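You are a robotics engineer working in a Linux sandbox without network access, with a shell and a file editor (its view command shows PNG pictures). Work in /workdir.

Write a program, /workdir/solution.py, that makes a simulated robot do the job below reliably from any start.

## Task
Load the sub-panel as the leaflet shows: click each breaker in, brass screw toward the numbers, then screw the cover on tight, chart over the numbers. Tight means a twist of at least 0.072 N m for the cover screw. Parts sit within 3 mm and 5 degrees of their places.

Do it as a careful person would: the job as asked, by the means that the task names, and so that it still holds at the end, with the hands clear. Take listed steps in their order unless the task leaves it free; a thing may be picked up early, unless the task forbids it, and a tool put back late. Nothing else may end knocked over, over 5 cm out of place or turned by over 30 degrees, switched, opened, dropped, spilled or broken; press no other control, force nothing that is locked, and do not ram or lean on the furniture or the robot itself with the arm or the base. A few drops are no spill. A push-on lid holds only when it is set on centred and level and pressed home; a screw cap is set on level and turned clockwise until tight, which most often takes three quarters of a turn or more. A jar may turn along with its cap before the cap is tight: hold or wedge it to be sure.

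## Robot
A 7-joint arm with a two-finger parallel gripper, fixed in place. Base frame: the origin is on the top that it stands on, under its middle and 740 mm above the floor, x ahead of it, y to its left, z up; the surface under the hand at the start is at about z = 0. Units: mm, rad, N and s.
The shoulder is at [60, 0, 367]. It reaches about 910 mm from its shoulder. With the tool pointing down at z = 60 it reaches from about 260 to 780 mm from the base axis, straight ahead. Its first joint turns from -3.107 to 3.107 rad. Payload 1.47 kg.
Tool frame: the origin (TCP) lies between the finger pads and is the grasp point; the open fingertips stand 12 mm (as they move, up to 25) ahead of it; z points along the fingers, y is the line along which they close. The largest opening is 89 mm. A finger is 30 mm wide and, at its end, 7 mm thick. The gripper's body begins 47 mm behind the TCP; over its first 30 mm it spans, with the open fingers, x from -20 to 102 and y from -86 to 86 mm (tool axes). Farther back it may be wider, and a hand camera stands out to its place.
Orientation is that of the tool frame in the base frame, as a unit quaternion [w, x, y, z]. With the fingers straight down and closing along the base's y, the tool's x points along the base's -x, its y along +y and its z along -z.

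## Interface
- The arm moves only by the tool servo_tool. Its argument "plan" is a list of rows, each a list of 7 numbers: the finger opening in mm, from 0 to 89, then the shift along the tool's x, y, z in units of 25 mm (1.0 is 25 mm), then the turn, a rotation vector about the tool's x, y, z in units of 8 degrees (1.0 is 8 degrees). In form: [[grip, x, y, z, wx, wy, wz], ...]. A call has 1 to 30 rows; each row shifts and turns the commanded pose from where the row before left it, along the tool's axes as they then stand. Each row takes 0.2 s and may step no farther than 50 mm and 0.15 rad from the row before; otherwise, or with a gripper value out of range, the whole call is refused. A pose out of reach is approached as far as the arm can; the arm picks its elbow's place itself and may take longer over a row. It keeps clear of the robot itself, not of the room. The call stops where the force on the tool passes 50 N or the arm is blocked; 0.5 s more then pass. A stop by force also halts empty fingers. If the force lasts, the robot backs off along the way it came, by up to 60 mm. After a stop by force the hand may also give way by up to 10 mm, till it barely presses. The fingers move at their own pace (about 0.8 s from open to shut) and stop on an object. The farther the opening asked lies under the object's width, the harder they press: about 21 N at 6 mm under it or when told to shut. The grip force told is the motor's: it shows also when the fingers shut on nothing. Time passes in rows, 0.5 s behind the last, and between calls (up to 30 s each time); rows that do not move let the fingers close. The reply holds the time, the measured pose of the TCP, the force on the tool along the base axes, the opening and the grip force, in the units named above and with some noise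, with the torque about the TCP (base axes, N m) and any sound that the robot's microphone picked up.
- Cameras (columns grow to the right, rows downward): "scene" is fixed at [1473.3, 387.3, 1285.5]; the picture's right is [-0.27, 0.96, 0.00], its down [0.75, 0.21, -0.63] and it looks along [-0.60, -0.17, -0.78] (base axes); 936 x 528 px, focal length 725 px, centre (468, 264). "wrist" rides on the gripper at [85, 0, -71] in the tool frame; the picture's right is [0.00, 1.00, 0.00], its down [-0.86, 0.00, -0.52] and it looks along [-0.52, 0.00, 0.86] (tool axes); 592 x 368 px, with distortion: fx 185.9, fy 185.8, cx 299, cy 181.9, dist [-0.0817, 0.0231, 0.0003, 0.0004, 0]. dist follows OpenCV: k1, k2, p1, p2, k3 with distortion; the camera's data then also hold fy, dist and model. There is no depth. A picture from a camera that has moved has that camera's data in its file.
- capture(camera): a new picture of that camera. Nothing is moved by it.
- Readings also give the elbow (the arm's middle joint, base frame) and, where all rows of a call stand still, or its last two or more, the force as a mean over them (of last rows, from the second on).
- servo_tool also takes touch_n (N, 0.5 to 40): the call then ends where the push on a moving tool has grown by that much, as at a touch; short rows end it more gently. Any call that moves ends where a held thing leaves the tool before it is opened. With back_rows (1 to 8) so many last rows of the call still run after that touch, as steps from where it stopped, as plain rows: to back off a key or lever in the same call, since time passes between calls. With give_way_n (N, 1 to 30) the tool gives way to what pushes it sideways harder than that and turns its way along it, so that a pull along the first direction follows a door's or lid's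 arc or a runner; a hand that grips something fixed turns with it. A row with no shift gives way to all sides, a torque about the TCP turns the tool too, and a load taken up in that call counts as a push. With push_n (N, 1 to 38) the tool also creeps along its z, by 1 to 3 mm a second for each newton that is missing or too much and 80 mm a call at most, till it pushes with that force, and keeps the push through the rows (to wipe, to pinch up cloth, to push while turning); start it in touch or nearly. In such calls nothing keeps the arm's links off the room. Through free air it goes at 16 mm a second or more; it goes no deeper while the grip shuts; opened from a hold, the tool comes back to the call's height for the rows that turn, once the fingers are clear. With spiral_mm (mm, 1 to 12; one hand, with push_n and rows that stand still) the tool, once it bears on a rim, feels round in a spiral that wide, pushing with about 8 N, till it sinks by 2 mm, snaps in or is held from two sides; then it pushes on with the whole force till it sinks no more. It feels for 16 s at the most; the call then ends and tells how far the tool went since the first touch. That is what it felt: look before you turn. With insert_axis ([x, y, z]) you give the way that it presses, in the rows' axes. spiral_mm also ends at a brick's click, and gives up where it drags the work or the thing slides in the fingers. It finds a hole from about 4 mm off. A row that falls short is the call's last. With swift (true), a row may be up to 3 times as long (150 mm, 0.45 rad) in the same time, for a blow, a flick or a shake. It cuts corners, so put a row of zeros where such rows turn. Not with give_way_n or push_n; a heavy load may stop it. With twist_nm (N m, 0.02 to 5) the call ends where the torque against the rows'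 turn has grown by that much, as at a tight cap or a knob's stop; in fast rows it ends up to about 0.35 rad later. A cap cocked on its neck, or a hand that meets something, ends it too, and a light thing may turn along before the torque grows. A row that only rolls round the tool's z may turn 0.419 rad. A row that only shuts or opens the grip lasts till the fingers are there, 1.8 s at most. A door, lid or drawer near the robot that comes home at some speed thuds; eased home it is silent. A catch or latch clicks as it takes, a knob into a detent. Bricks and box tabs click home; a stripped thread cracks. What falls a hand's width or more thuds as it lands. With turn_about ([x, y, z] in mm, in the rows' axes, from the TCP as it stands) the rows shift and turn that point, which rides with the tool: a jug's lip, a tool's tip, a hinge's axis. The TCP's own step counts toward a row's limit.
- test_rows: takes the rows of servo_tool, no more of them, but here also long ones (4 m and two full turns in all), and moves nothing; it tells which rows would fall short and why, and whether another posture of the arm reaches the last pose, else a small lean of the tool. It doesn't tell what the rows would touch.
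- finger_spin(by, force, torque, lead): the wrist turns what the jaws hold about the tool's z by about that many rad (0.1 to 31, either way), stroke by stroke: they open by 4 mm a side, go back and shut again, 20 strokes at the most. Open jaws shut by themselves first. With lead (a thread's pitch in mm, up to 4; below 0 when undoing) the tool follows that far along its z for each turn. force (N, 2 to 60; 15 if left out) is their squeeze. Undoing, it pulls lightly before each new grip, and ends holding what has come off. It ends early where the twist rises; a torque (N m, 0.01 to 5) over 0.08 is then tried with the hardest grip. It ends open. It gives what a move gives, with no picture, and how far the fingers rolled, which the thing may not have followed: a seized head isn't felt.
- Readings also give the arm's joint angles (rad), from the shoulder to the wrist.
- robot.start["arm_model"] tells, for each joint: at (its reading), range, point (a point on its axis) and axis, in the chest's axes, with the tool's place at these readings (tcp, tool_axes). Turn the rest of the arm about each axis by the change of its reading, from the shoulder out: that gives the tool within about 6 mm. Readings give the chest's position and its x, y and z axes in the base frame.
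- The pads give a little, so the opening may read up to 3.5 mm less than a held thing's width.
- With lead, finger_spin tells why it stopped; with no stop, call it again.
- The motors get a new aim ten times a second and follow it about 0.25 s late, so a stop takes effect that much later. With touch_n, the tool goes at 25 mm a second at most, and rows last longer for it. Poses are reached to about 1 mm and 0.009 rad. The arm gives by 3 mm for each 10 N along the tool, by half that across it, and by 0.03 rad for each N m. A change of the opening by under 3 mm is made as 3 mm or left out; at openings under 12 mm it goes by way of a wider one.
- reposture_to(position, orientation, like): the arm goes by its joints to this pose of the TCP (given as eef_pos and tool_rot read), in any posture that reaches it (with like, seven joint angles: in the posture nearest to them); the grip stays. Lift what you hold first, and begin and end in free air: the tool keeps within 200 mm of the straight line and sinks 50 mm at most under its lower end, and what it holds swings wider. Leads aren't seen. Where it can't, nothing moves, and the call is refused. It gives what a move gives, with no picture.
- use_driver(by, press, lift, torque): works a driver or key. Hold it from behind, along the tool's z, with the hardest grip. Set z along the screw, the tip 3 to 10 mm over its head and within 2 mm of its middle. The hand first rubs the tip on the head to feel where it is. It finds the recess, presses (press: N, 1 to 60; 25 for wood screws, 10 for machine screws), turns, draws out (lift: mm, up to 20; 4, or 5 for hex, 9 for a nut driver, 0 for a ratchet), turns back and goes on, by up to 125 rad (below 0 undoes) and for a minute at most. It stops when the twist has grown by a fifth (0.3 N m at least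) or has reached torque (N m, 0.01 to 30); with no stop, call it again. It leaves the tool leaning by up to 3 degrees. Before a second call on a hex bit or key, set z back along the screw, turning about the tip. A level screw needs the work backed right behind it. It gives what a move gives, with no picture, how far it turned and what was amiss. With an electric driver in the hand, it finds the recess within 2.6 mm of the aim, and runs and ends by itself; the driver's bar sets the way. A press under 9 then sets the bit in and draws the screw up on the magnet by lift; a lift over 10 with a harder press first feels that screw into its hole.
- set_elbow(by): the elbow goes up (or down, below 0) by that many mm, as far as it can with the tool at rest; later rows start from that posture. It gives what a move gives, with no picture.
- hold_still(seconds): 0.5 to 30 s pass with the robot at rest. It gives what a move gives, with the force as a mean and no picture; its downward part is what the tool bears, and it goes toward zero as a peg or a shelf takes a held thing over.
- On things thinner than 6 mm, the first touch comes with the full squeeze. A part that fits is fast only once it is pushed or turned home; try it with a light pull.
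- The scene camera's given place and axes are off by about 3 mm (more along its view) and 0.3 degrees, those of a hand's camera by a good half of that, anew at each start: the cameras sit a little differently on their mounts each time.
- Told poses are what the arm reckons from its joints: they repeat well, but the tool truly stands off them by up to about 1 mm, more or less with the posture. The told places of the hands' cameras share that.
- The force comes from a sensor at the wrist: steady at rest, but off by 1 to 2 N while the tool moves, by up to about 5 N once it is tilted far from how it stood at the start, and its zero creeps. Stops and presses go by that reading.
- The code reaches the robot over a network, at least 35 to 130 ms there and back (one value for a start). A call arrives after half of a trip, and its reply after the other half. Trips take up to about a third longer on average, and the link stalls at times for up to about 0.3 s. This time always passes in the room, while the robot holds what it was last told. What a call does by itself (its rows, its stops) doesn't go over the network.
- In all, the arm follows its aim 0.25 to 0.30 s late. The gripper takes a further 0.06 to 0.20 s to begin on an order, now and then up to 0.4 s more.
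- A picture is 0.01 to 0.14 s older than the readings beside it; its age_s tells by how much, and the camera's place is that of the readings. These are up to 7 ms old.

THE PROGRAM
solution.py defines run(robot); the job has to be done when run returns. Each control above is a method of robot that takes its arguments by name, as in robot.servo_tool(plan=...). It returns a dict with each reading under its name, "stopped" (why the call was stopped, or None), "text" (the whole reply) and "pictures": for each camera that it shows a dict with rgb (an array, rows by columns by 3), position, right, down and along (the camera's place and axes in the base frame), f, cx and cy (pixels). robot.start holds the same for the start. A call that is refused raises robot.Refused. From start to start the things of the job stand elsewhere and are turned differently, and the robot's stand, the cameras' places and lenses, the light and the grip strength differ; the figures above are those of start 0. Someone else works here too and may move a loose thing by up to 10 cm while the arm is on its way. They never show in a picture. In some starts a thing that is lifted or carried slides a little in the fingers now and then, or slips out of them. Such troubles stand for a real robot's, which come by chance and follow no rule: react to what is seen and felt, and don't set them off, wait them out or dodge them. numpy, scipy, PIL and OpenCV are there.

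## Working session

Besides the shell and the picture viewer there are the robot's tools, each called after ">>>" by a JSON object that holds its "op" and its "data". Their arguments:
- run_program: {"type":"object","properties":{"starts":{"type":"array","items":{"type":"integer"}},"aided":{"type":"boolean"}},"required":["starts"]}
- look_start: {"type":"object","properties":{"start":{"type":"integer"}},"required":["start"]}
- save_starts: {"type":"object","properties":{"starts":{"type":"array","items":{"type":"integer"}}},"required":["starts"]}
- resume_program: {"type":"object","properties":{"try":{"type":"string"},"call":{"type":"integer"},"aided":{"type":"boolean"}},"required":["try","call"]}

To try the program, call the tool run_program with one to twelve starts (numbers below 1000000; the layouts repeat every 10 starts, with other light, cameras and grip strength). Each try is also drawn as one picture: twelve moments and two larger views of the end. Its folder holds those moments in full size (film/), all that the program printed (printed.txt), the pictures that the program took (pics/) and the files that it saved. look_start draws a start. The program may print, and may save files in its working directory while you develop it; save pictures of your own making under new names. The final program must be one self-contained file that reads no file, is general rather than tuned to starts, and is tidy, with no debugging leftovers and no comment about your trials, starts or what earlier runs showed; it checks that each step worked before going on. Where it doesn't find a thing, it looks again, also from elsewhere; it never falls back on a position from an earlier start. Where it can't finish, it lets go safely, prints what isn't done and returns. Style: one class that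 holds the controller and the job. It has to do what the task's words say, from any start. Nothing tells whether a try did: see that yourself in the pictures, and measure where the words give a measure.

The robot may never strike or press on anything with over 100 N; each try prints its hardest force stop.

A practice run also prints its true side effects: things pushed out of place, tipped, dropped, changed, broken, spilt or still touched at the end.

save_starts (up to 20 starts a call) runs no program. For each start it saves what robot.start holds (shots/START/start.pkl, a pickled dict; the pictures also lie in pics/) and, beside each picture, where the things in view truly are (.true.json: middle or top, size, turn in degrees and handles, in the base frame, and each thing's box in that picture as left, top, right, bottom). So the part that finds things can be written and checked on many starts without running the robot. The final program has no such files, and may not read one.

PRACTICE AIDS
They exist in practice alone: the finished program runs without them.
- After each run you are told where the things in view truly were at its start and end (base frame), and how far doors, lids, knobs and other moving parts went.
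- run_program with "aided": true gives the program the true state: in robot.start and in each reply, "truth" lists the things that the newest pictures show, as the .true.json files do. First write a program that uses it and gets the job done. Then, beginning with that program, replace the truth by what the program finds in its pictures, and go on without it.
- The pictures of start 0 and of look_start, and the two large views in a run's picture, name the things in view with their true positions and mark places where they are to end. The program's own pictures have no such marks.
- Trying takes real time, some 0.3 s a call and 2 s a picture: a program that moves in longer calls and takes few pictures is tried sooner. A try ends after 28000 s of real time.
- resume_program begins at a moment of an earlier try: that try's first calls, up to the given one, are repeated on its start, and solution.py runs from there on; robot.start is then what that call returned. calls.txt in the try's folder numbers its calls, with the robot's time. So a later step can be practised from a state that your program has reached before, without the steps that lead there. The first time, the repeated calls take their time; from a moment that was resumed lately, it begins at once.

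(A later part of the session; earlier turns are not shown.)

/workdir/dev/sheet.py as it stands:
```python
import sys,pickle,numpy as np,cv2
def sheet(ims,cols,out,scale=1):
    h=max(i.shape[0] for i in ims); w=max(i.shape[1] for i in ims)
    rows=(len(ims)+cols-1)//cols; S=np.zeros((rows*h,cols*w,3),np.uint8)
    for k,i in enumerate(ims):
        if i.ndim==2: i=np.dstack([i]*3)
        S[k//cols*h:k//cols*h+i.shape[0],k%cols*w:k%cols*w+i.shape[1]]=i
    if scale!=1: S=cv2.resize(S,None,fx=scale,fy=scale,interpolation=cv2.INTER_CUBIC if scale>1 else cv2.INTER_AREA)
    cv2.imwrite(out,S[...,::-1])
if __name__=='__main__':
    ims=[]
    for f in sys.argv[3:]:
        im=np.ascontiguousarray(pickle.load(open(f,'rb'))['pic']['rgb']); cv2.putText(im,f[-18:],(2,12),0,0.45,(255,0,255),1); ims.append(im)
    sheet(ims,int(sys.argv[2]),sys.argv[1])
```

```bash
cd /workdir/runs; for f in 036*/log.txt 046*/log.txt 047*/log.txt 050*/log.txt; do echo "== ${f%/log.txt} $(awk '/ lift /{p=1} p&&/ lift | gripped | carry | laid /{printf "%s | ", $0} p&&/ errors /{print $0; exit}' $f | tr -s ' ' | sed 's/stopped in row \([0-9]*\)[^|]*/row\1 /' | cut -c1-330)"; done
```

```text
== 036_start70 606 t958 lift [ 2.12 65. 3.12] [-0.17 0. -0.98] | 616 t974 gripped [ 0.37 -0.5 -0.43] 85.5 | 618 t979 carry True 60.0 32 10.0 0.78 131.04 | 623 t989 laid [-0.89 -0. 0.43] row13 | 705 t1116 carry True 30.0 42 0.0 0.14 126.18 | 842 t1311 carry True 20.0 35 0.0 0.4 136.21 | 976 t1772 carry True 53.0 44 0.0 0.94 250.91 | 1006 t1820 
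== 036_start71 533 t818 lift [ 6.1 65. 6.57] [-0.5 0. -0.87] | 555 t849 lift [29.17 65. 5.09] [-0.34 0. -0.94] | 565 t864 gripped [ 0.12 -1.59 -1.41] 85.7 | 567 t869 carry True 6.0 35 10.0 0.98 152.22 | 575 t883 laid [ 0.44 0.63 -0.12] row13 | 672 t1023 carry True 20.0 44 0.0 0.03 121.93 | 729 t1096 carry True 20.0 12 0.0 0.78 54.2 | 759 t1143
== 036_start72 515 t792 lift [ -4.17 -65. 5.09] [ 0.34 0. -0.94] | 523 t804 gripped [0.88 0.09 0.15] 85.7 | 525 t809 carry True 11.0 61 1.0 0.94 135.04 | 532 t824 laid [ 0.95 -0.88 0.02] row13 | 673 t1038 carry True 20.0 38 0.0 0.03 122.62 | 714 t1094 carry True 20.0 12 0.0 0.75 54.2 | 746 t1146 carry True 20.0 50 0.0 0.04 133.31 | 918 t1642 c
== 036_start73 587 t934 lift [ 0. -65. 0.7] [ 0. 0. -1.] | 598 t951 gripped [-0.86 -0.43 -0.49] 85.6 | 600 t956 carry True 40.0 47 0.0 1.03 133.47 | 631 t1005 lift [-27.12 -65. 3.12] [ 0.17 0. -0.98] | 638 t1016 gripped [ 0.1 -0.47 -1.1 ] 85.6 | 640 t1021 carry True 50.0 53 0.0 0.85 140.94 | 645 t1035 laid [ 0.83 -0.3 -0.28] row13 | 747 t1192 
== 036_start74 537 t845 lift [-31.1 65. 6.57] [ 0.5 0. -0.87] | 550 t862 gripped [ 0.18 0.8 -0.28] 85.4 | 552 t867 carry True 31.0 37 10.0 0.0 125.95 | 559 t878 laid [-0.35 -0.59 -0.33] row13 | 658 t1028 carry True 20.0 36 0.0 0.03 126.92 | 712 t1102 carry True 20.0 36 0.0 0.02 140.04 | 1501 t2863 carry True 61.0 42 0.0 0.95 249.96 | 1533 t291
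== 036_start75 518 t874 lift [ 0. -65. 0.7] [ 0. 0. -1.] | 525 t886 gripped [-0.33 -0.16 -0.52] 85.6 | 527 t890 carry True 23.0 45 0.0 1.02 132.71 | 534 t905 laid [ 0.39 -0.2 0.12] row13 | 612 t1033 carry True 20.0 44 0.0 0.02 122.2 | 650 t1092 carry True 20.0 56 0.0 0.17 139.72 | 799 t1580 carry True 20.0 20 0.0 0.83 64.35 | 823 t1616 carry T
== 036_start76 541 t880 lift [ 6.1 65. 6.57] [-0.5 0. -0.87] | 568 t917 lift [29.17 65. 5.09] [-0.34 0. -0.94] | 596 t954 lift [-18.9 65. 6.57] [-0.5 0. -0.87] | 603 t966 gripped [ 0.29 -0.41 -0.4 ] 85.7 | 605 t970 carry True 6.0 34 11.0 0.84 157.74 | 611 t982 laid [0.12 0.46 0.46] row13 | 690 t1111 carry True 20.0 46 0.0 0.35 138.25 | 799 t12
== 036_start77 447 t762 lift [ 4.17 65. 5.09] [-0.34 0. -0.94] | 462 t783 gripped [ 0.25 0.52 -0.46] 85.5 | 464 t788 carry True 60.0 29 10.0 0.94 144.22 | 470 t799 laid [ 0.36 -0.81 2.66] row12 | 553 t928 carry True 20.0 45 0.0 0.01 137.31 | 596 t987 carry True 20.0 6 0.0 0.13 50.6 | 625 t1036 carry True 20.0 54 0.0 0.15 140.72 | 773 t1532 car
== 036_start78 557 t874 lift [ 2.12 -65. 3.12] [-0.17 0. -0.98] | 565 t887 gripped [0.58 0.45 0.23] 85.5 | 567 t892 carry True 51.0 29 2.0 0.59 147.7 | 575 t904 laid [ 0.12 -0.34 8.61] row10 | 751 t1163 carry True 20.0 35 0.0 0.44 140.96 | 840 t1277 carry True 20.0 31 0.0 0.01 122.46 | 847 t1286 carry True 20.0 26 0.0 0.0 111.64 | 925 t1393 ca
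== 036_start79 716 t1160 lift [31.1 65. 6.57] [-0.5 0. -0.87] | 726 t1178 gripped [-0.3 0.68 -4.97] 85.7 | 728 t1184 carry True 24.0 33 11.0 1.11 160.9 | 733 t1195 laid [0.98 0.18 0.1 ] row13 | 829 t1344 carry True 20.0 38 0.0 0.18 122.8 | 867 t1405 carry True 20.0 39 0.0 0.01 122.39 | 1006 t1873 carry True 43.0 46 0.0 0.98 250.24 | 1032 t1917
== 046_start80 667 t1059 lift [ 2.12 65. 3.12] [-0.17 0. -0.98] | 678 t1077 gripped [ 0.35 -0.19 -0.28] 85.6 | 680 t1082 carry True 60.0 29 10.0 0.78 134.87 | 686 t1094 laid [0.14 0.01 0.34] row13 | 795 t1269 carry True 20.0 45 0.0 0.42 125.51 | 843 t1344 carry True 30.0 39 0.0 0.14 125.85 | 947 t1484 carry True 20.0 65 0.0 0.38 140.46 | 1130 
== 046_start81 519 t815 lift [ 6.1 65. 6.57] [-0.5 0. -0.87] | 549 t855 lift [31.1 65. 6.57] [-0.5 0. -0.87] | 560 t869 gripped [-0.4 0.32 -0.17] 85.4 | 562 t872 carry True 15.0 33 11.0 0.88 158.06 | 568 t883 laid [-0.73 0.59 -0.21] row13 | 684 t1060 carry True 20.0 44 0.0 0.04 122.41 | 733 t1126 carry True 20.0 13 0.0 0.79 54.1 | 767 t1180 ca
== 046_start82 615 t992 lift [ -4.17 -65. 5.09] [ 0.34 0. -0.94] | 627 t1008 gripped [-0.71 -0.51 -0.52] 85.7 | 629 t1014 carry True 11.0 61 1.0 0.91 136.23 | 638 t1031 laid [ 0.92 -0.84 0.31] row13 | 717 t1150 carry True 20.0 41 0.0 0.02 122.72 | 768 t1233 carry True 20.0 12 0.0 0.76 54.1 | 800 t1286 carry True 20.0 40 0.0 0.04 122.46 | 935 t
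== 046_start83 550 t892 lift [ 0. -65. 0.7] [ 0. 0. -1.] | 557 t904 gripped [-0.06 -0.09 -0.04] 85.4 | 559 t909 carry True 40.0 46 0.0 1.04 130.92 | 565 t922 laid [-0. 0.2 0.2] row13 | 692 t1124 carry True 20.0 37 0.0 0.23 129.82 | 730 t1187 carry True 62.0 31 0.0 0.23 145.11 | 941 t1758 carry True 43.0 40 0.0 1.05 249.82 | 966 t1801 carry Tru
== 046_start84 591 t943 lift [-31.1 65. 6.57] [ 0.5 0. -0.87] | 598 t955 gripped [ 0.54 0.24 -0.31] 85.5 | 600 t958 carry True 32.0 36 10.0 0.01 125.72 | 609 t974 laid [ 0.08 -0.51 0.84] row13 | 708 t1126 carry True 20.0 36 0.0 0.02 126.37 | 752 t1192 carry True 20.0 36 0.0 0.02 139.97 | 944 t1728 carry True 61.0 42 0.0 0.94 250.2 | 969 t1768 
== 046_start85 572 t911 lift [ 0. -65. 0.7] [ 0. 0. -1.] | 579 t922 gripped [-0.02 -0.31 -0.02] 85.5 | 581 t927 carry True 23.0 45 0.0 1.04 131.78 | 587 t940 laid [ 0.56 0.16 -0.23] row13 | 684 t1092 carry True 20.0 44 0.0 0.02 122.32 | 737 t1165 carry True 20.0 60 0.0 0.17 139.35 | 931 t1726 carry True 20.0 20 0.0 0.83 63.33 | 952 t1758 carry
== 046_start86 668 t1058 lift [ 6.1 65. 6.57] [-0.5 0. -0.87] | 695 t1094 lift [29.17 65. 5.09] [-0.34 0. -0.94] | 740 t1157 lift [ 2.12 65. 3.12] [-0.17 0. -0.98] | 747 t1172 gripped [-0.24 0.17 -0.26] 85.7 | 749 t1176 carry True 5.0 39 10.0 0.75 137.53 | 755 t1188 laid [ 0.02 -0.44 2. ] row13 | 834 t1312 carry True 20.0 46 0.0 0.36 138.11 | 
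== 046_start87 1296 t1998 lift [ 4.17 65. 5.09] [-0.34 0. -0.94] | 1303 t2013 gripped [ 0.03 0.14 -0.29] 85.6 | 1305 t2018 carry True 60.0 29 10.0 0.93 144.02 | 1313 t2031 laid [0.15 0.19 0.08] row13 | 1423 t2213 carry True 20.0 45 0.0 0.01 137.66 | 1515 t2329 carry True 70.0 8 16.0 0.4 102.38 | 1550 t2386 carry True 20.0 52 0.0 0.2 142.11 | 1
== 046_start88 646 t1058 lift [ 0. -65. 0.7] [ 0. 0. -1.] | 673 t1097 lift [-22.88 -65. 3.12] [-0.17 0. -0.98] | 699 t1134 lift [ 25. -65. 0.7] [ 0. 0. -1.] | 706 t1148 gripped [-0.03 -0.02 -0.43] 85.6 | 708 t1153 carry True 51.0 32 2.0 0.38 147.86 | 716 t1166 laid [ 0.11 -0.49 -0.06] row13 | 813 t1313 carry True 20.0 35 0.0 0.44 140.85 | 852 
== 046_start89 1050 t1746 lift [ 6.1 65. 6.57] [-0.5 0. -0.87] | 1056 t1759 gripped [ 0.27 -0.04 -6.52] 86.1 | 1058 t1763 carry True 24.0 33 11.0 1.14 160.52 | 1091 t1813 lift [-25. 65. 0.7] [ 0. 0. -1.] | 1098 t1826 gripped [ 0.17 0.61 -0.55] 85.5 | 1100 t1830 carry True 20.0 31 10.0 0.39 130.56 | 1108 t1843 laid [0.13 0.99 0.5 ] row13 | 1208
== 047_start90 569 t908 lift [27.12 65. 3.12] [-0.17 0. -0.98] | 580 t925 gripped [ 0.21 0.07 -0.56] 85.6 | 582 t930 carry True 62.0 30 10.0 0.83 134.75 | 587 t940 laid [ 0.26 -0.5 0.4 ] row13 | 773 t1209 carry True 70.0 8 16.0 0.36 102.55 | 812 t1268 carry True 20.0 37 0.0 0.15 126.06 | 897 t1394 carry True 20.0 32 0.0 0.41 140.0 | 1042 t1844
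== 047_start91 812 t1287 lift [ 6.1 65. 6.57] [-0.5 0. -0.87] | 833 t1314 gripped [-0.34 -1.73 -8.04] 85.6 | 835 t1320 carry True 15.0 33 11.0 0.93 166.36 | 843 t1333 laid [-0.75 0.21 0.13] row13 | 930 t1458 carry True 20.0 13 0.0 0.79 54.3 | 963 t1511 carry True 20.0 41 0.0 0.07 122.57 | 1006 t1577 carry True 20.0 44 1.0 0.03 129.44 | 1152 t2
== 047_start92 609 t945 lift [ -4.17 -65. 5.09] [ 0.34 0. -0.94] | 620 t959 gripped [-0.28 0.03 -0.47] 85.5 | 622 t965 carry True 11.0 61 1.0 0.92 136.01 | 628 t979 laid [ 1.07 -0.62 0.43] row13 | 743 t1147 carry True 20.0 38 0.0 0.0 122.33 | 827 t1252 carry True 20.0 12 0.0 0.76 54.2 | 863 t1310 carry True 20.0 50 0.0 0.05 133.2 | 1047 t1826 
== 047_start93 539 t850 lift [-25. -65. 0.7] [ 0. 0. -1.] | 551 t866 gripped [ 0.27 -0.26 -0.09] 85.5 | 553 t870 carry True 31.0 48 0.0 0.98 133.77 | 560 t884 laid [-0.26 0.01 0.52] row13 | 778 t1209 carry True 20.0 36 0.0 0.24 128.27 | 817 t1272 carry True 62.0 31 0.0 0.23 145.14 | 1006 t1804 carry True 52.0 40 0.0 1.05 250.17 | 1035 t1851 ca
== 047_start94 654 t1048 lift [-31.1 65. 6.57] [ 0.5 0. -0.87] | 661 t1060 gripped [ 0.24 -0.13 -0.54] 85.7 | 663 t1065 carry True 32.0 37 10.0 0.01 126.01 | 674 t1079 laid [ 0.2 -0.6 0.43] row13 | 896 t1405 carry True 20.0 36 0.0 0.02 127.01 | 940 t1470 carry True 20.0 32 0.0 0.02 139.43 | 1118 t1983 carry True 61.0 42 0.0 0.96 250.14 | 1152 
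== 047_start95 549 t876 lift [ 0. -65. 0.7] [ 0. 0. -1.] | 556 t887 gripped [-0.02 -0.24 -0.2 ] 85.7 | 558 t893 carry True 22.0 45 0.0 1.04 132.7 | 561 t903 laid [ 0.7 -0.36 0.61] row13 | 675 t1083 carry True 20.0 44 0.0 0.03 122.37 | 716 t1143 carry True 20.0 54 0.0 0.18 140.84 | 897 t1647 carry True 20.0 20 0.0 0.84 63.54 | 918 t1680 carry T
== 047_start96 490 t847 lift [ 6.1 65. 6.57] [-0.5 0. -0.87] | 517 t885 lift [29.17 65. 5.09] [-0.34 0. -0.94] | 557 t945 lift [ 4.17 65. 5.09] [-0.34 0. -0.94] | 567 t959 gripped [-0.34 1.89 -5.03] 85.8 | 569 t963 carry True 6.0 36 10.0 0.74 154.66 | 575 t974 laid [0.18 0.64 1.82] row13 | 781 t1291 carry True 20.0 33 0.0 0.03 125.7 | 826 t135
== 047_start97 539 t908 lift [ 4.17 65. 5.09] [-0.34 0. -0.94] | 546 t923 gripped [ 0.44 0.19 -0.49] 85.6 | 548 t928 carry True 60.0 29 10.0 0.93 143.79 | 555 t940 laid [1.18 0.33 2.73] row12 | 747 t1237 carry True 20.0 45 0.0 0.01 137.42 | 792 t1299 carry True 20.0 6 0.0 0.13 50.5 | 827 t1355 carry True 20.0 50 0.0 0.16 140.65 | 1049 t1911 ca
== 047_start98 613 t985 lift [ 2.12 -65. 3.12] [-0.17 0. -0.98] | 627 t1004 gripped [-0.33 -1.07 -0.14] 85.7 | 629 t1009 carry True 50.0 29 2.0 0.6 143.1 | 637 t1022 laid [ 0.24 -0.47 1.67] row13 | 720 t1144 carry True 20.0 52 0.0 0.06 139.39 | 763 t1215 carry True 20.0 38 0.0 0.02 122.28 | 920 t1700 carry True 24.0 74 0.0 0.9 250.11 | 965 t17
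== 047_start99 652 t1050 lift [31.1 65. 6.57] [-0.5 0. -0.87] | 662 t1067 gripped [ 0.74 -0.25 -6.2 ] 86.0 | 664 t1071 carry True 24.0 33 11.0 1.15 158.6 | 668 t1081 laid [ 1.02 -0.15 3.07] row12 | 764 t1221 carry True 20.0 38 0.0 0.18 121.73 | 807 t1283 carry True 20.0 40 0.0 0.02 122.17 | 965 t1752 carry True 43.0 46 0.0 0.97 249.86 | 1006 t
== 050_start108 494 t828 lift [ 2.12 -65. 3.12] [-0.17 0. -0.98] | 501 t840 gripped [0.03 0.14 0.02] 85.6 | 503 t844 carry True 50.0 29 2.0 0.59 142.93 | 511 t858 laid [-1.08 0.45 0.35] row13 | 519 t869 errors [ -2.04 -14.81 19.19 -2.04 -16.45 17.61]
== 050_start109 775 t1197 lift [ 4.17 65. 5.09] [-0.34 0. -0.94] | 790 t1218 gripped [-0.42 0.09 -0.42] 85.5 | 792 t1222 carry True 33.0 31 11.0 0.86 145.17 | 800 t1234 laid [ 0.39 1. -0.19] row13 | 808 t1244 errors [ 0.72 14.57 11.61 0.72 14.56 11.22]
```

```bash
cd /workdir/src; cat a1_looks.py c_sight.py; grep -n "def fit_cover" -A22 d_find.py
```

```text
# How things look. Parts are painted boxes for edge fits; patterns are for finding (see match).
TINTS = {"black": (-0.4, -0.35, -0.25), "white": (0.33, 0.34, 0.33), "red": (1, -1, 0),
         "yellow": (0.3, 0.7, -1), "blue": (-1, 0, 1), "copper": (1, 0, -0.7),
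         "grey": (-1, 0, 1.3), "wood": (1, 0, -1.3)}
MOUNT_PLAY = (2, 2, 2, 0.004, 0.004, 0.004)
ON_TABLE = (20, 20, 0, 0, 0, 0.2)
TABLE_PATTERN = [
    ("wood", 1, 0, [(-615, 615, -365, -320), (-615, 615, 320, 365), (-615, -570, -320, 320), (570, 615, -320, 320)]),
    ("wood", -1, 0, [(-620, 620, -420, -375), (-620, 620, 375, 420), (-670, -625, -370, 370), (625, 670, -370, 370)])]
STABS = [(x - 6.25, x + 6.25, 3.75, 26.35, 15.8, 15.8) for x in SLOTS]
PANEL_PARTS = [("grey", (-165, 165, -105, 105, 0, RIM)), ("white", (-120, 120, 60.4, 68.9, 15.4, 15.4))]
PANEL_PATTERN = [
    ("plain", 1, 17, [(-150, 150, -90, -5), (-150, 150, 35, 90)]),
    ("black", 1, 17, [(-130, 130, -40, 0), (-130, 130, 30, 40)]),
    ("black", -0.5, 17, [(-120, 120, 58, 70)]),
    ("plain", 1, 66, [(-163, 163, -103, -90), (-163, 163, 90, 103), (-163, -150, -90, 90), (150, 163, -90, 90)]),
    ("wood", 1, 66, [(-165, 165, -125, -110), (-165, 165, 110, 125), (-185, -170, -105, 105)])]
COVER_PARTS = [("grey", (-168, 168, -108, 108, -2, 0)), ("white", (-127.5, 127.5, -81.2, -26.2, 0, 0))]
WINDOW = (-127.5, 127.5, -22, 22, 0, 0)
COVER_PATTERN = [
    ("grey", 2, [(-160, 160, 70, 102), (-160, 160, -102, -45), (-160, 160, 28, 42)]),
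    ("grey", -1.5, [(-122, 122, -16, 16)]),
    ("plain", -1, [(-122, 122, -37, -28)]),
    ("wood", 1, [(-165, 165, -130, -115), (-165, 165, 115, 130), (-190, -175, -105, 105), (175, 190, -105, 105)])]
LEAFLET_PATTERN = [("wood", 1, 0, [(-200, 200, -120, -102)])] + [
    (hue, weight, z, [(x0, x1, 0.577 * z - 104, 0.577 * z - 88) for x0, x1 in stretches])
    for z in (15, 120, 245) for hue, weight, stretches in (
        ("grey", 0.5, [(-205, 205)]), ("white", 0.5, [(-205, -150), (150, 205)]),
        ("white", -0.5, [(-260, -218), (218, 260)]))]
DRIVER_PARTS = [("grey", (-32, 33, -15.5, 15.5, 0, 0)), ("copper", (33, 60, -13.5, 13.5, 0, 0)),
                ("grey", (60, 159, -3.1, 3.1, 0, 0))]
DRIVER_PATTERN = [("orange", 1, 18, [(-46, -36, -9, 9)]), ("orange", 1, 16, [(38, 59, -10, 10)]),
                  ("plain", 1, 18, [(-27, 30, -11, 11)]), ("wood", -0.5, 8, [(70, 150, -2, 2)]),
                  ("wood", 0.5, 8, [(70, 150, -16, -8), (70, 150, 8, 16)])]
BREAKER_PATTERNS = {
    "lying": [("head", 1.5, 25, [(16, 30, -19, 19)]), ("black", 1, 25, [(-30, 12, -35, 35)]),
              ("wood", 0.5, 20, [(-32, 14, -48, -41), (-32, 14, 41, 48), (-43, -36, -37, 37)]),
              ("wood", 0.4, 20, [(19, 32, -38, -26), (19, 32, 26, 38)])],
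    "upright": [("head", 1.5, 55, [(-11, 11, -19, 19)]), ("wood", -1, 30, [(-11, 11, -36, 36)]),
                ("black", 0.7, 40, [(-11, 11, -36, -25), (-11, 11, 25, 36)]),
                ("wood", 0.6, 55, [(-34, -20, -37, 37), (20, 34, -37, 37)])],
    "on end": [("head", 1.5, 55, [(17, 30, -11, 11)]), ("black", 1, 72, [(-30, 12, -11, 11)]),
               ("wood", 0.9, 65, [(-32, 32, -30, -17), (-32, 32, 17, 30)])]}
SPECK_PATTERN = [("speck", 2, 4, [(-7, 7, -3, 3)]), ("speck", -1.5, 4, [
    (-20, 20, -17, -10), (-20, 20, 10, 17), (-22, -15, -10, 10), (15, 22, -10, 10)])]
SCREW_PATTERN = [
    ("speck", 1, 4, [(2, 15.5, -2.2, 2.2), (-2, 2, -2.2, 2.2)]),
    ("speck", 0.6, 4, [(-1.8, 1.8, -4.5, -2.5), (-1.8, 1.8, 2.5, 4.5)]),
    ("speck", -1, 4, [(5, 16, -6, -3.2), (5, 16, 3.2, 6)]),
    ("speck", -0.6, 4, [(-6, -3.2, -4, 4), (17, 20, -3, 3), (-2, 2, -9, -6), (-2, 2, 6, 9)])]

# Where the hand goes to see the table: distance from the robot, bearing and lean in degrees.
NEAR_STATIONS = [(400, -70, 8), (450, -38, 12), (450, -5, 12), (450, 30, 12)]
FAR_STATIONS = [(600, 28, 32), (600, -10, 32)]
LOW_STATIONS = [(340, -95, 5), (380, -60, 10), (380, -25, 10), (380, 10, 10), (380, 42, 10), (530, -35, 20),
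                (530, 15, 20)]
MORE_STATIONS = [(560, -30, 20), (330, -90, 0), (330, -50, 0), (330, -15, 0), (330, 20, 0),
                 (520, 15, 15), (580, 45, 30)]

    # ------------------------------------------------------------------------------------- sight

    def snap(self):
        """Takes a picture with the hand's camera."""
        self.rest()
        return self.develop(self.listen(self.robot.capture(camera="wrist"))["pictures"]["wrist"])

    def develop(self, picture):
        """A view: the picture balanced on the white gripper, its camera, and where the hand is not."""
        rgb = np.float32(picture["rgb"])
        white = np.median(rgb[-18:, 240:360].reshape(-1, 3), axis=0)
        if white.max() < 240 or not self.whites:
            self.whites.append(white / white.mean())
        rgb /= np.float32(np.median(self.whites, axis=0))
        camera = shift(picture["position"])
        camera[:3, :3] = Rotation.from_matrix(
            np.transpose([picture["right"], picture["down"], picture["along"]])).as_matrix()
        view = SimpleNamespace(
            camera=camera, tool=self.pose.copy(), free=np.ones(rgb.shape[:2], np.float32),
            focal=np.array([picture["f"], picture.get("fy", picture["f"])]),
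            centre=np.array([picture["cx"], picture["cy"]]), lens=picture.get("dist", [0] * 5))
        view.free[:2] = view.free[305:] = view.free[:, :2] = view.free[:, -2:] = 0
        finger = finger_balls(self.opening)
        for side, balls in product((1, -1), (finger[:12], finger[12:16], finger[14:])):
            reach = np.array(list(product((-1, 1), repeat=3))) * (balls[:, None, 3:] + 1.5)
            self.blot(view, carry(view.tool, (balls[:, None, :3] + reach).reshape(-1, 3) * [1, side, 1]))
        view.rgb = rgb / np.float32(white.mean())
        view.hues = hues(view.rgb)
        return view

    def blot(self, view, points, mask=None):
        """Clears the mask of a view within the hull of the points."""
        pixels = self.project(view, points)
        hull = cv2.convexHull(np.int32(pixels[np.abs(pixels).max(axis=1) < 9000]))
        if hull is not None:
            cv2.fillConvexPoly(view.free if mask is None else mask, hull, 0)

    def project(self, view, points, mount=None):
        """Where points show in a view; those behind the camera land far outside."""
        camera = view.camera @ (self.mount if mount is None else mount)
        local = (points - camera[:3, 3]) @ camera[:3, :3]
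        plane = local[..., :2] / np.maximum(local[..., 2:], 1e-3)
        inner = plane / np.maximum(np.sqrt((plane ** 2).sum(axis=-1, keepdims=True)) / 3, 1)
        square = (inner ** 2).sum(axis=-1, keepdims=True)
        k1, k2, p1, p2, k3 = view.lens
        bent = (plane * (1 + square * (k1 + square * (k2 + square * k3))
                         + 2 * (inner @ [p2, p1])[..., None]) + square * [p2, p1])
        return np.clip(bent * view.focal + view.centre, -1e4, 1e4)

    def eye(self, view):
        return (view.camera @ self.mount)[:3, 3]

    def edges(self, view, pose, parts, screens, reach):
        """Outline points of the parts, where their edges truly show, the normals and the weights."""
        eye = self.eye(view)
        spacing = max(np.linalg.norm(eye - pose[:3, 3]) / 60, 2.5)
        local, inward, along, tints = outline(parts, carry(inverse(pose), eye), spacing)
        points = carry(pose, local)
        pixels = self.project(view, points)
        seen = sample(view.free, pixels) > 0.99
        for screen in screens:
            seen[seen] = ~hidden(eye, points[seen], *screen)
        if seen.sum() < 3:
            return np.zeros((0, 3)), np.zeros((0, 2)), np.zeros((0, 2)), np.zeros(0)
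        local, pixels, tints = local[seen], pixels[seen], tints[seen]
        tangents = unit(self.project(view, carry(pose, local + along[seen])) - pixels)
        normals = tangents[:, ::-1] * [1, -1]
        inside = self.project(view, carry(pose, local + inward[seen])) - pixels
        normals *= np.where((normals * inside).sum(axis=1, keepdims=True) > 0, -1, 1)
        steps = np.arange(-reach - 2, reach + 2.1, 0.5)
        lines = pixels[:, None] + steps[:, None] * normals[:, None]
        colours = sum(sample(view.rgb, lines + side * tangents[:, None]) for side in (-1, 0, 1)) / 3
        fall = -gaussian_filter1d(np.einsum("ijk,ik->ij", colours, tints), 1.4, order=1)
        liking = fall * sample(view.free, lines) * np.exp(-(steps / (1.3 * reach)) ** 2)
        peaks = (fall[:, 1:-1] >= fall[:, :-2]) & (fall[:, 1:-1] >= fall[:, 2:])
        best = (liking[:, 1:-1] * peaks).argmax(axis=1) + 1
        before, at, after = (fall[np.arange(len(best)), best + k] for k in (-1, 0, 1))
        fine = np.clip((before - after) / np.minimum(before - 2 * at + after, -1e-9) / 2, -1, 1)
        found = pixels + (steps[best] + 0.5 * fine)[:, None] * normals
        return local, found, normals, ramp(at / colours.mean(axis=(1, 2)), 0.01, 0.05)

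    def fit(self, views, thing, parts, play, frame=None, reach=8, calibrate=False):
        """Fits a thing's pose to its edges in the views; gives the share of its outline that agrees.

        play tells how far it may be off along and about the axes of the frame. With calibrate,
        the camera's place on the hand is fitted too.
        """
        frame = shift(thing.pose[:3, 3]) if frame is None else frame
        start, mount = thing.pose, self.mount
        spread = np.array([*play, *(MOUNT_PLAY if calibrate else [0] * 6)], float)
        loose = np.eye(12)[spread > 0] * spread
        values = np.zeros(len(loose))
        others = self.obstacles(without=[thing])

        def misses(guess, marks):
            change = guess @ loose
            pose, seat = nudge(frame, change[:6]) @ start, mount @ nudge(np.eye(4), change[6:])
            return np.concatenate([((self.project(view, carry(pose, local), seat) - found) * normals).sum(1)
                                   for view, (local, found, normals, _) in zip(views, marks)]), pose, seat

        for width in (reach, reach, 0.6 * reach, 0.4 * reach, 2.5, 2, 2):
            screens = others + [(thing.pose, thing.boxes)]
            marks = [self.edges(view, thing.pose, parts, screens, max(width, 2)) for view in views]
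            clarity = np.concatenate([mark[3] for mark in marks])
            miss = misses(values, marks)[0]
            if clarity.sum() < 8:
                return 0.0
            slopes = np.column_stack([(misses(values + 1e-3 * step, marks)[0] - miss) / 1e-3
                                      for step in np.eye(len(values))])
            for scale in (width / 2, width / 3, width / 4):
                weights = clarity / (1 + (miss / scale) ** 2) ** 2
                step = -np.linalg.solve(slopes.T * weights @ slopes + np.eye(len(values)),
                                        slopes.T * weights @ miss + values)
                values, miss = values + step, miss + slopes @ step
            _, thing.pose, self.mount = misses(values, marks)
        return float(np.mean(clarity * (np.abs(miss) < 1)))

    def layer(self, views, masks, names, points):
        """Hues at the points as the views show them together, and how well each point is seen."""
        sums, total = np.zeros((*points.shape[:2], len(names)), np.float32), 1e-6
        for view, mask in zip(views, masks):
            pixels, rays = self.project(view, points), self.eye(view) - points
            squares = (rays ** 2).sum(axis=2)
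            weight = sample(mask, pixels) * np.float32(rays[..., 2] ** 2 * 1e5 / squares ** 2)
            for i, name in enumerate(names):
                sums[..., i] += weight * sample(view.hues[name], pixels)
            total = total + weight
        return sums / total[..., None], ramp(total, 0, 0.05)

    def match(self, views, pattern, centre, radius, cell, count=1, apart=40, masks=None):
        """The best places for a pattern within a square, each as (score from 0 to 1, pose).

        A pattern is a list of (hue, weight, height, rectangles); a weight below 0 forbids the hue.
        """
        span = max(np.hypot(*np.abs(np.reshape(shapes, (-1, 2, 2))).max(axis=(0, 2)))
                   for *_, shapes in pattern)
        size, edge = int((radius + span) / cell) + 1, int(span / cell) + 1
        line = np.arange(-size, size + 1) * cell
        ground = np.dstack([*np.meshgrid(line + centre[0], line + centre[1]), np.zeros((len(line),) * 2)])
        masks = [view.free for view in views] if masks is None else masks
        maps = {}
        for height in {row[2] for row in pattern}:
            names = list({row[0] for row in pattern if row[2] == height})
            shown, known = self.layer(views, masks, names, ground + Z * height)
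            maps.update({(name, height): (shown[..., i] - 0.5) * known for i, name in enumerate(names)})
        across = np.arange(-edge, edge + 1) * cell
        headings = np.linspace(0, 2 * np.pi, int(3.5 * span / cell), endpoint=False)
        best, choice = np.full((2 * (size - edge) + 1,) * 2, -1.0), 0
        total = sum(abs(row[1]) for row in pattern)
        for heading in headings:
            x = np.cos(heading) * across + np.sin(heading) * across[:, None]
            y = np.cos(heading) * across[:, None] - np.sin(heading) * across
            kernels = dict.fromkeys(maps, 0)
            for name, weight, height, shapes in pattern:
                area = sum(ramp(np.minimum(np.minimum(x - x0, x1 - x), np.minimum(y - y0, y1 - y)),
                                -cell / 2, cell / 2) for x0, x1, y0, y1 in shapes)
                kernels[name, height] = kernels[name, height] + area * (weight / total / area.sum())
            score = 0.5 + sum(cv2.matchTemplate(np.float32(maps[key]), np.float32(kernel), cv2.TM_CCORR)
                              for key, kernel in kernels.items())
            choice, best = np.where(score > best, heading, choice), np.maximum(best, score)
        ground, found = ground[edge:-edge, edge:-edge], []
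        for _ in range(count):
            peak = np.unravel_index(best.argmax(), best.shape)
            found.append((float(best[peak]), flat(ground[peak], choice[peak])))
            best[np.linalg.norm(ground - ground[peak], axis=2) < apart] = 0
        return found
172:    def fit_cover(self, views, play=(20, 20, 5, 0.1, 0.1, 0.2), **options):
173-        window = [("wood", WINDOW)] if self.cover.pose[2, 3] < 40 else []
174-        return self.fit(views, self.cover, COVER_PARTS + window, play, **options)
175-
176-    def find_cover(self, views):
177-        """Finds the cover on its tray or, failing that, where it has come to lie on the panel."""
178-        known, fits = self.cover, []
179-        for height in (18, 45, 76):
180-            pattern = [(hue, weight, height, shapes) for hue, weight, shapes in COVER_PATTERN]
181-            score, pose = self.match(views, pattern, (600, 50), 600, 5)[0]
182-            self.cover = SimpleNamespace(pose=shift(height * Z) @ pose, boxes=COVER)
183-            agreement = max(self.fit_cover(views, reach=reach) for reach in (14, 8, 5))
184-            self.log("find cover", height, score, agreement, self.cover.pose[:3, 3], self.cover.pose[2, :2] / DEG)
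185-            fits += [(agreement, self.cover)] if score > 0.65 and agreement > 0.45 else []
186-        self.cover = max(fits, key=lambda pair: pair[0])[1] if fits else known
187-        return bool(fits)
188-
189-    def find_driver(self, views):
190-        score, pose = self.match(views, DRIVER_PATTERN, (500, 0), 500, 4)[0]
191-        if score > 0.75:
192-            self.driver = SimpleNamespace(pose=pose @ DRIVER_REST, boxes=DRIVER)
193-        return score > 0.75
194-
```

```bash
cd /workdir/dev; cat pics.py; ls ../runs/048_start109/pics | grep png | awk -F_ '$1>640 && $1<800' | tr '\n' ' '; ./py pics.py 048_start109 2 714 735 738 741 758 761
```

```text
import sys,cv2,os,numpy as np
from sheet import sheet
d=f'/workdir/runs/{sys.argv[1]}'; ims=[]
caps=[int(l.split()[0]) for l in open(d+'/calls.txt') if 'capture' in l]
fs=sorted((f for f in os.listdir(d+'/pics') if f.endswith('wrist.png')),key=lambda f:int(f.split('_')[0]))[1:]
for n in sys.argv[3:]:
    k=caps.index(int(n)) if int(n)>0 else int(n)
    im=np.ascontiguousarray(cv2.imread(d+'/pics/'+fs[k])[...,::-1]); cv2.putText(im,n,(2,12),0,0.45,(255,0,255),1); ims.append(im)
sheet(ims,int(sys.argv[2]),'/workdir/v/a.png',scale=min(2,1700/592/int(sys.argv[2])))
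646_wrist.png 666_wrist.png 674_wrist.png 688_wrist.png 704_wrist.png 715_wrist.png 723_wrist.png 735_wrist.png 743_wrist.png 754_wrist.png 769_wrist.png 772_wrist.png 788_wrist.png 791_wrist.png 794_wrist.png 797_wrist.png 
```

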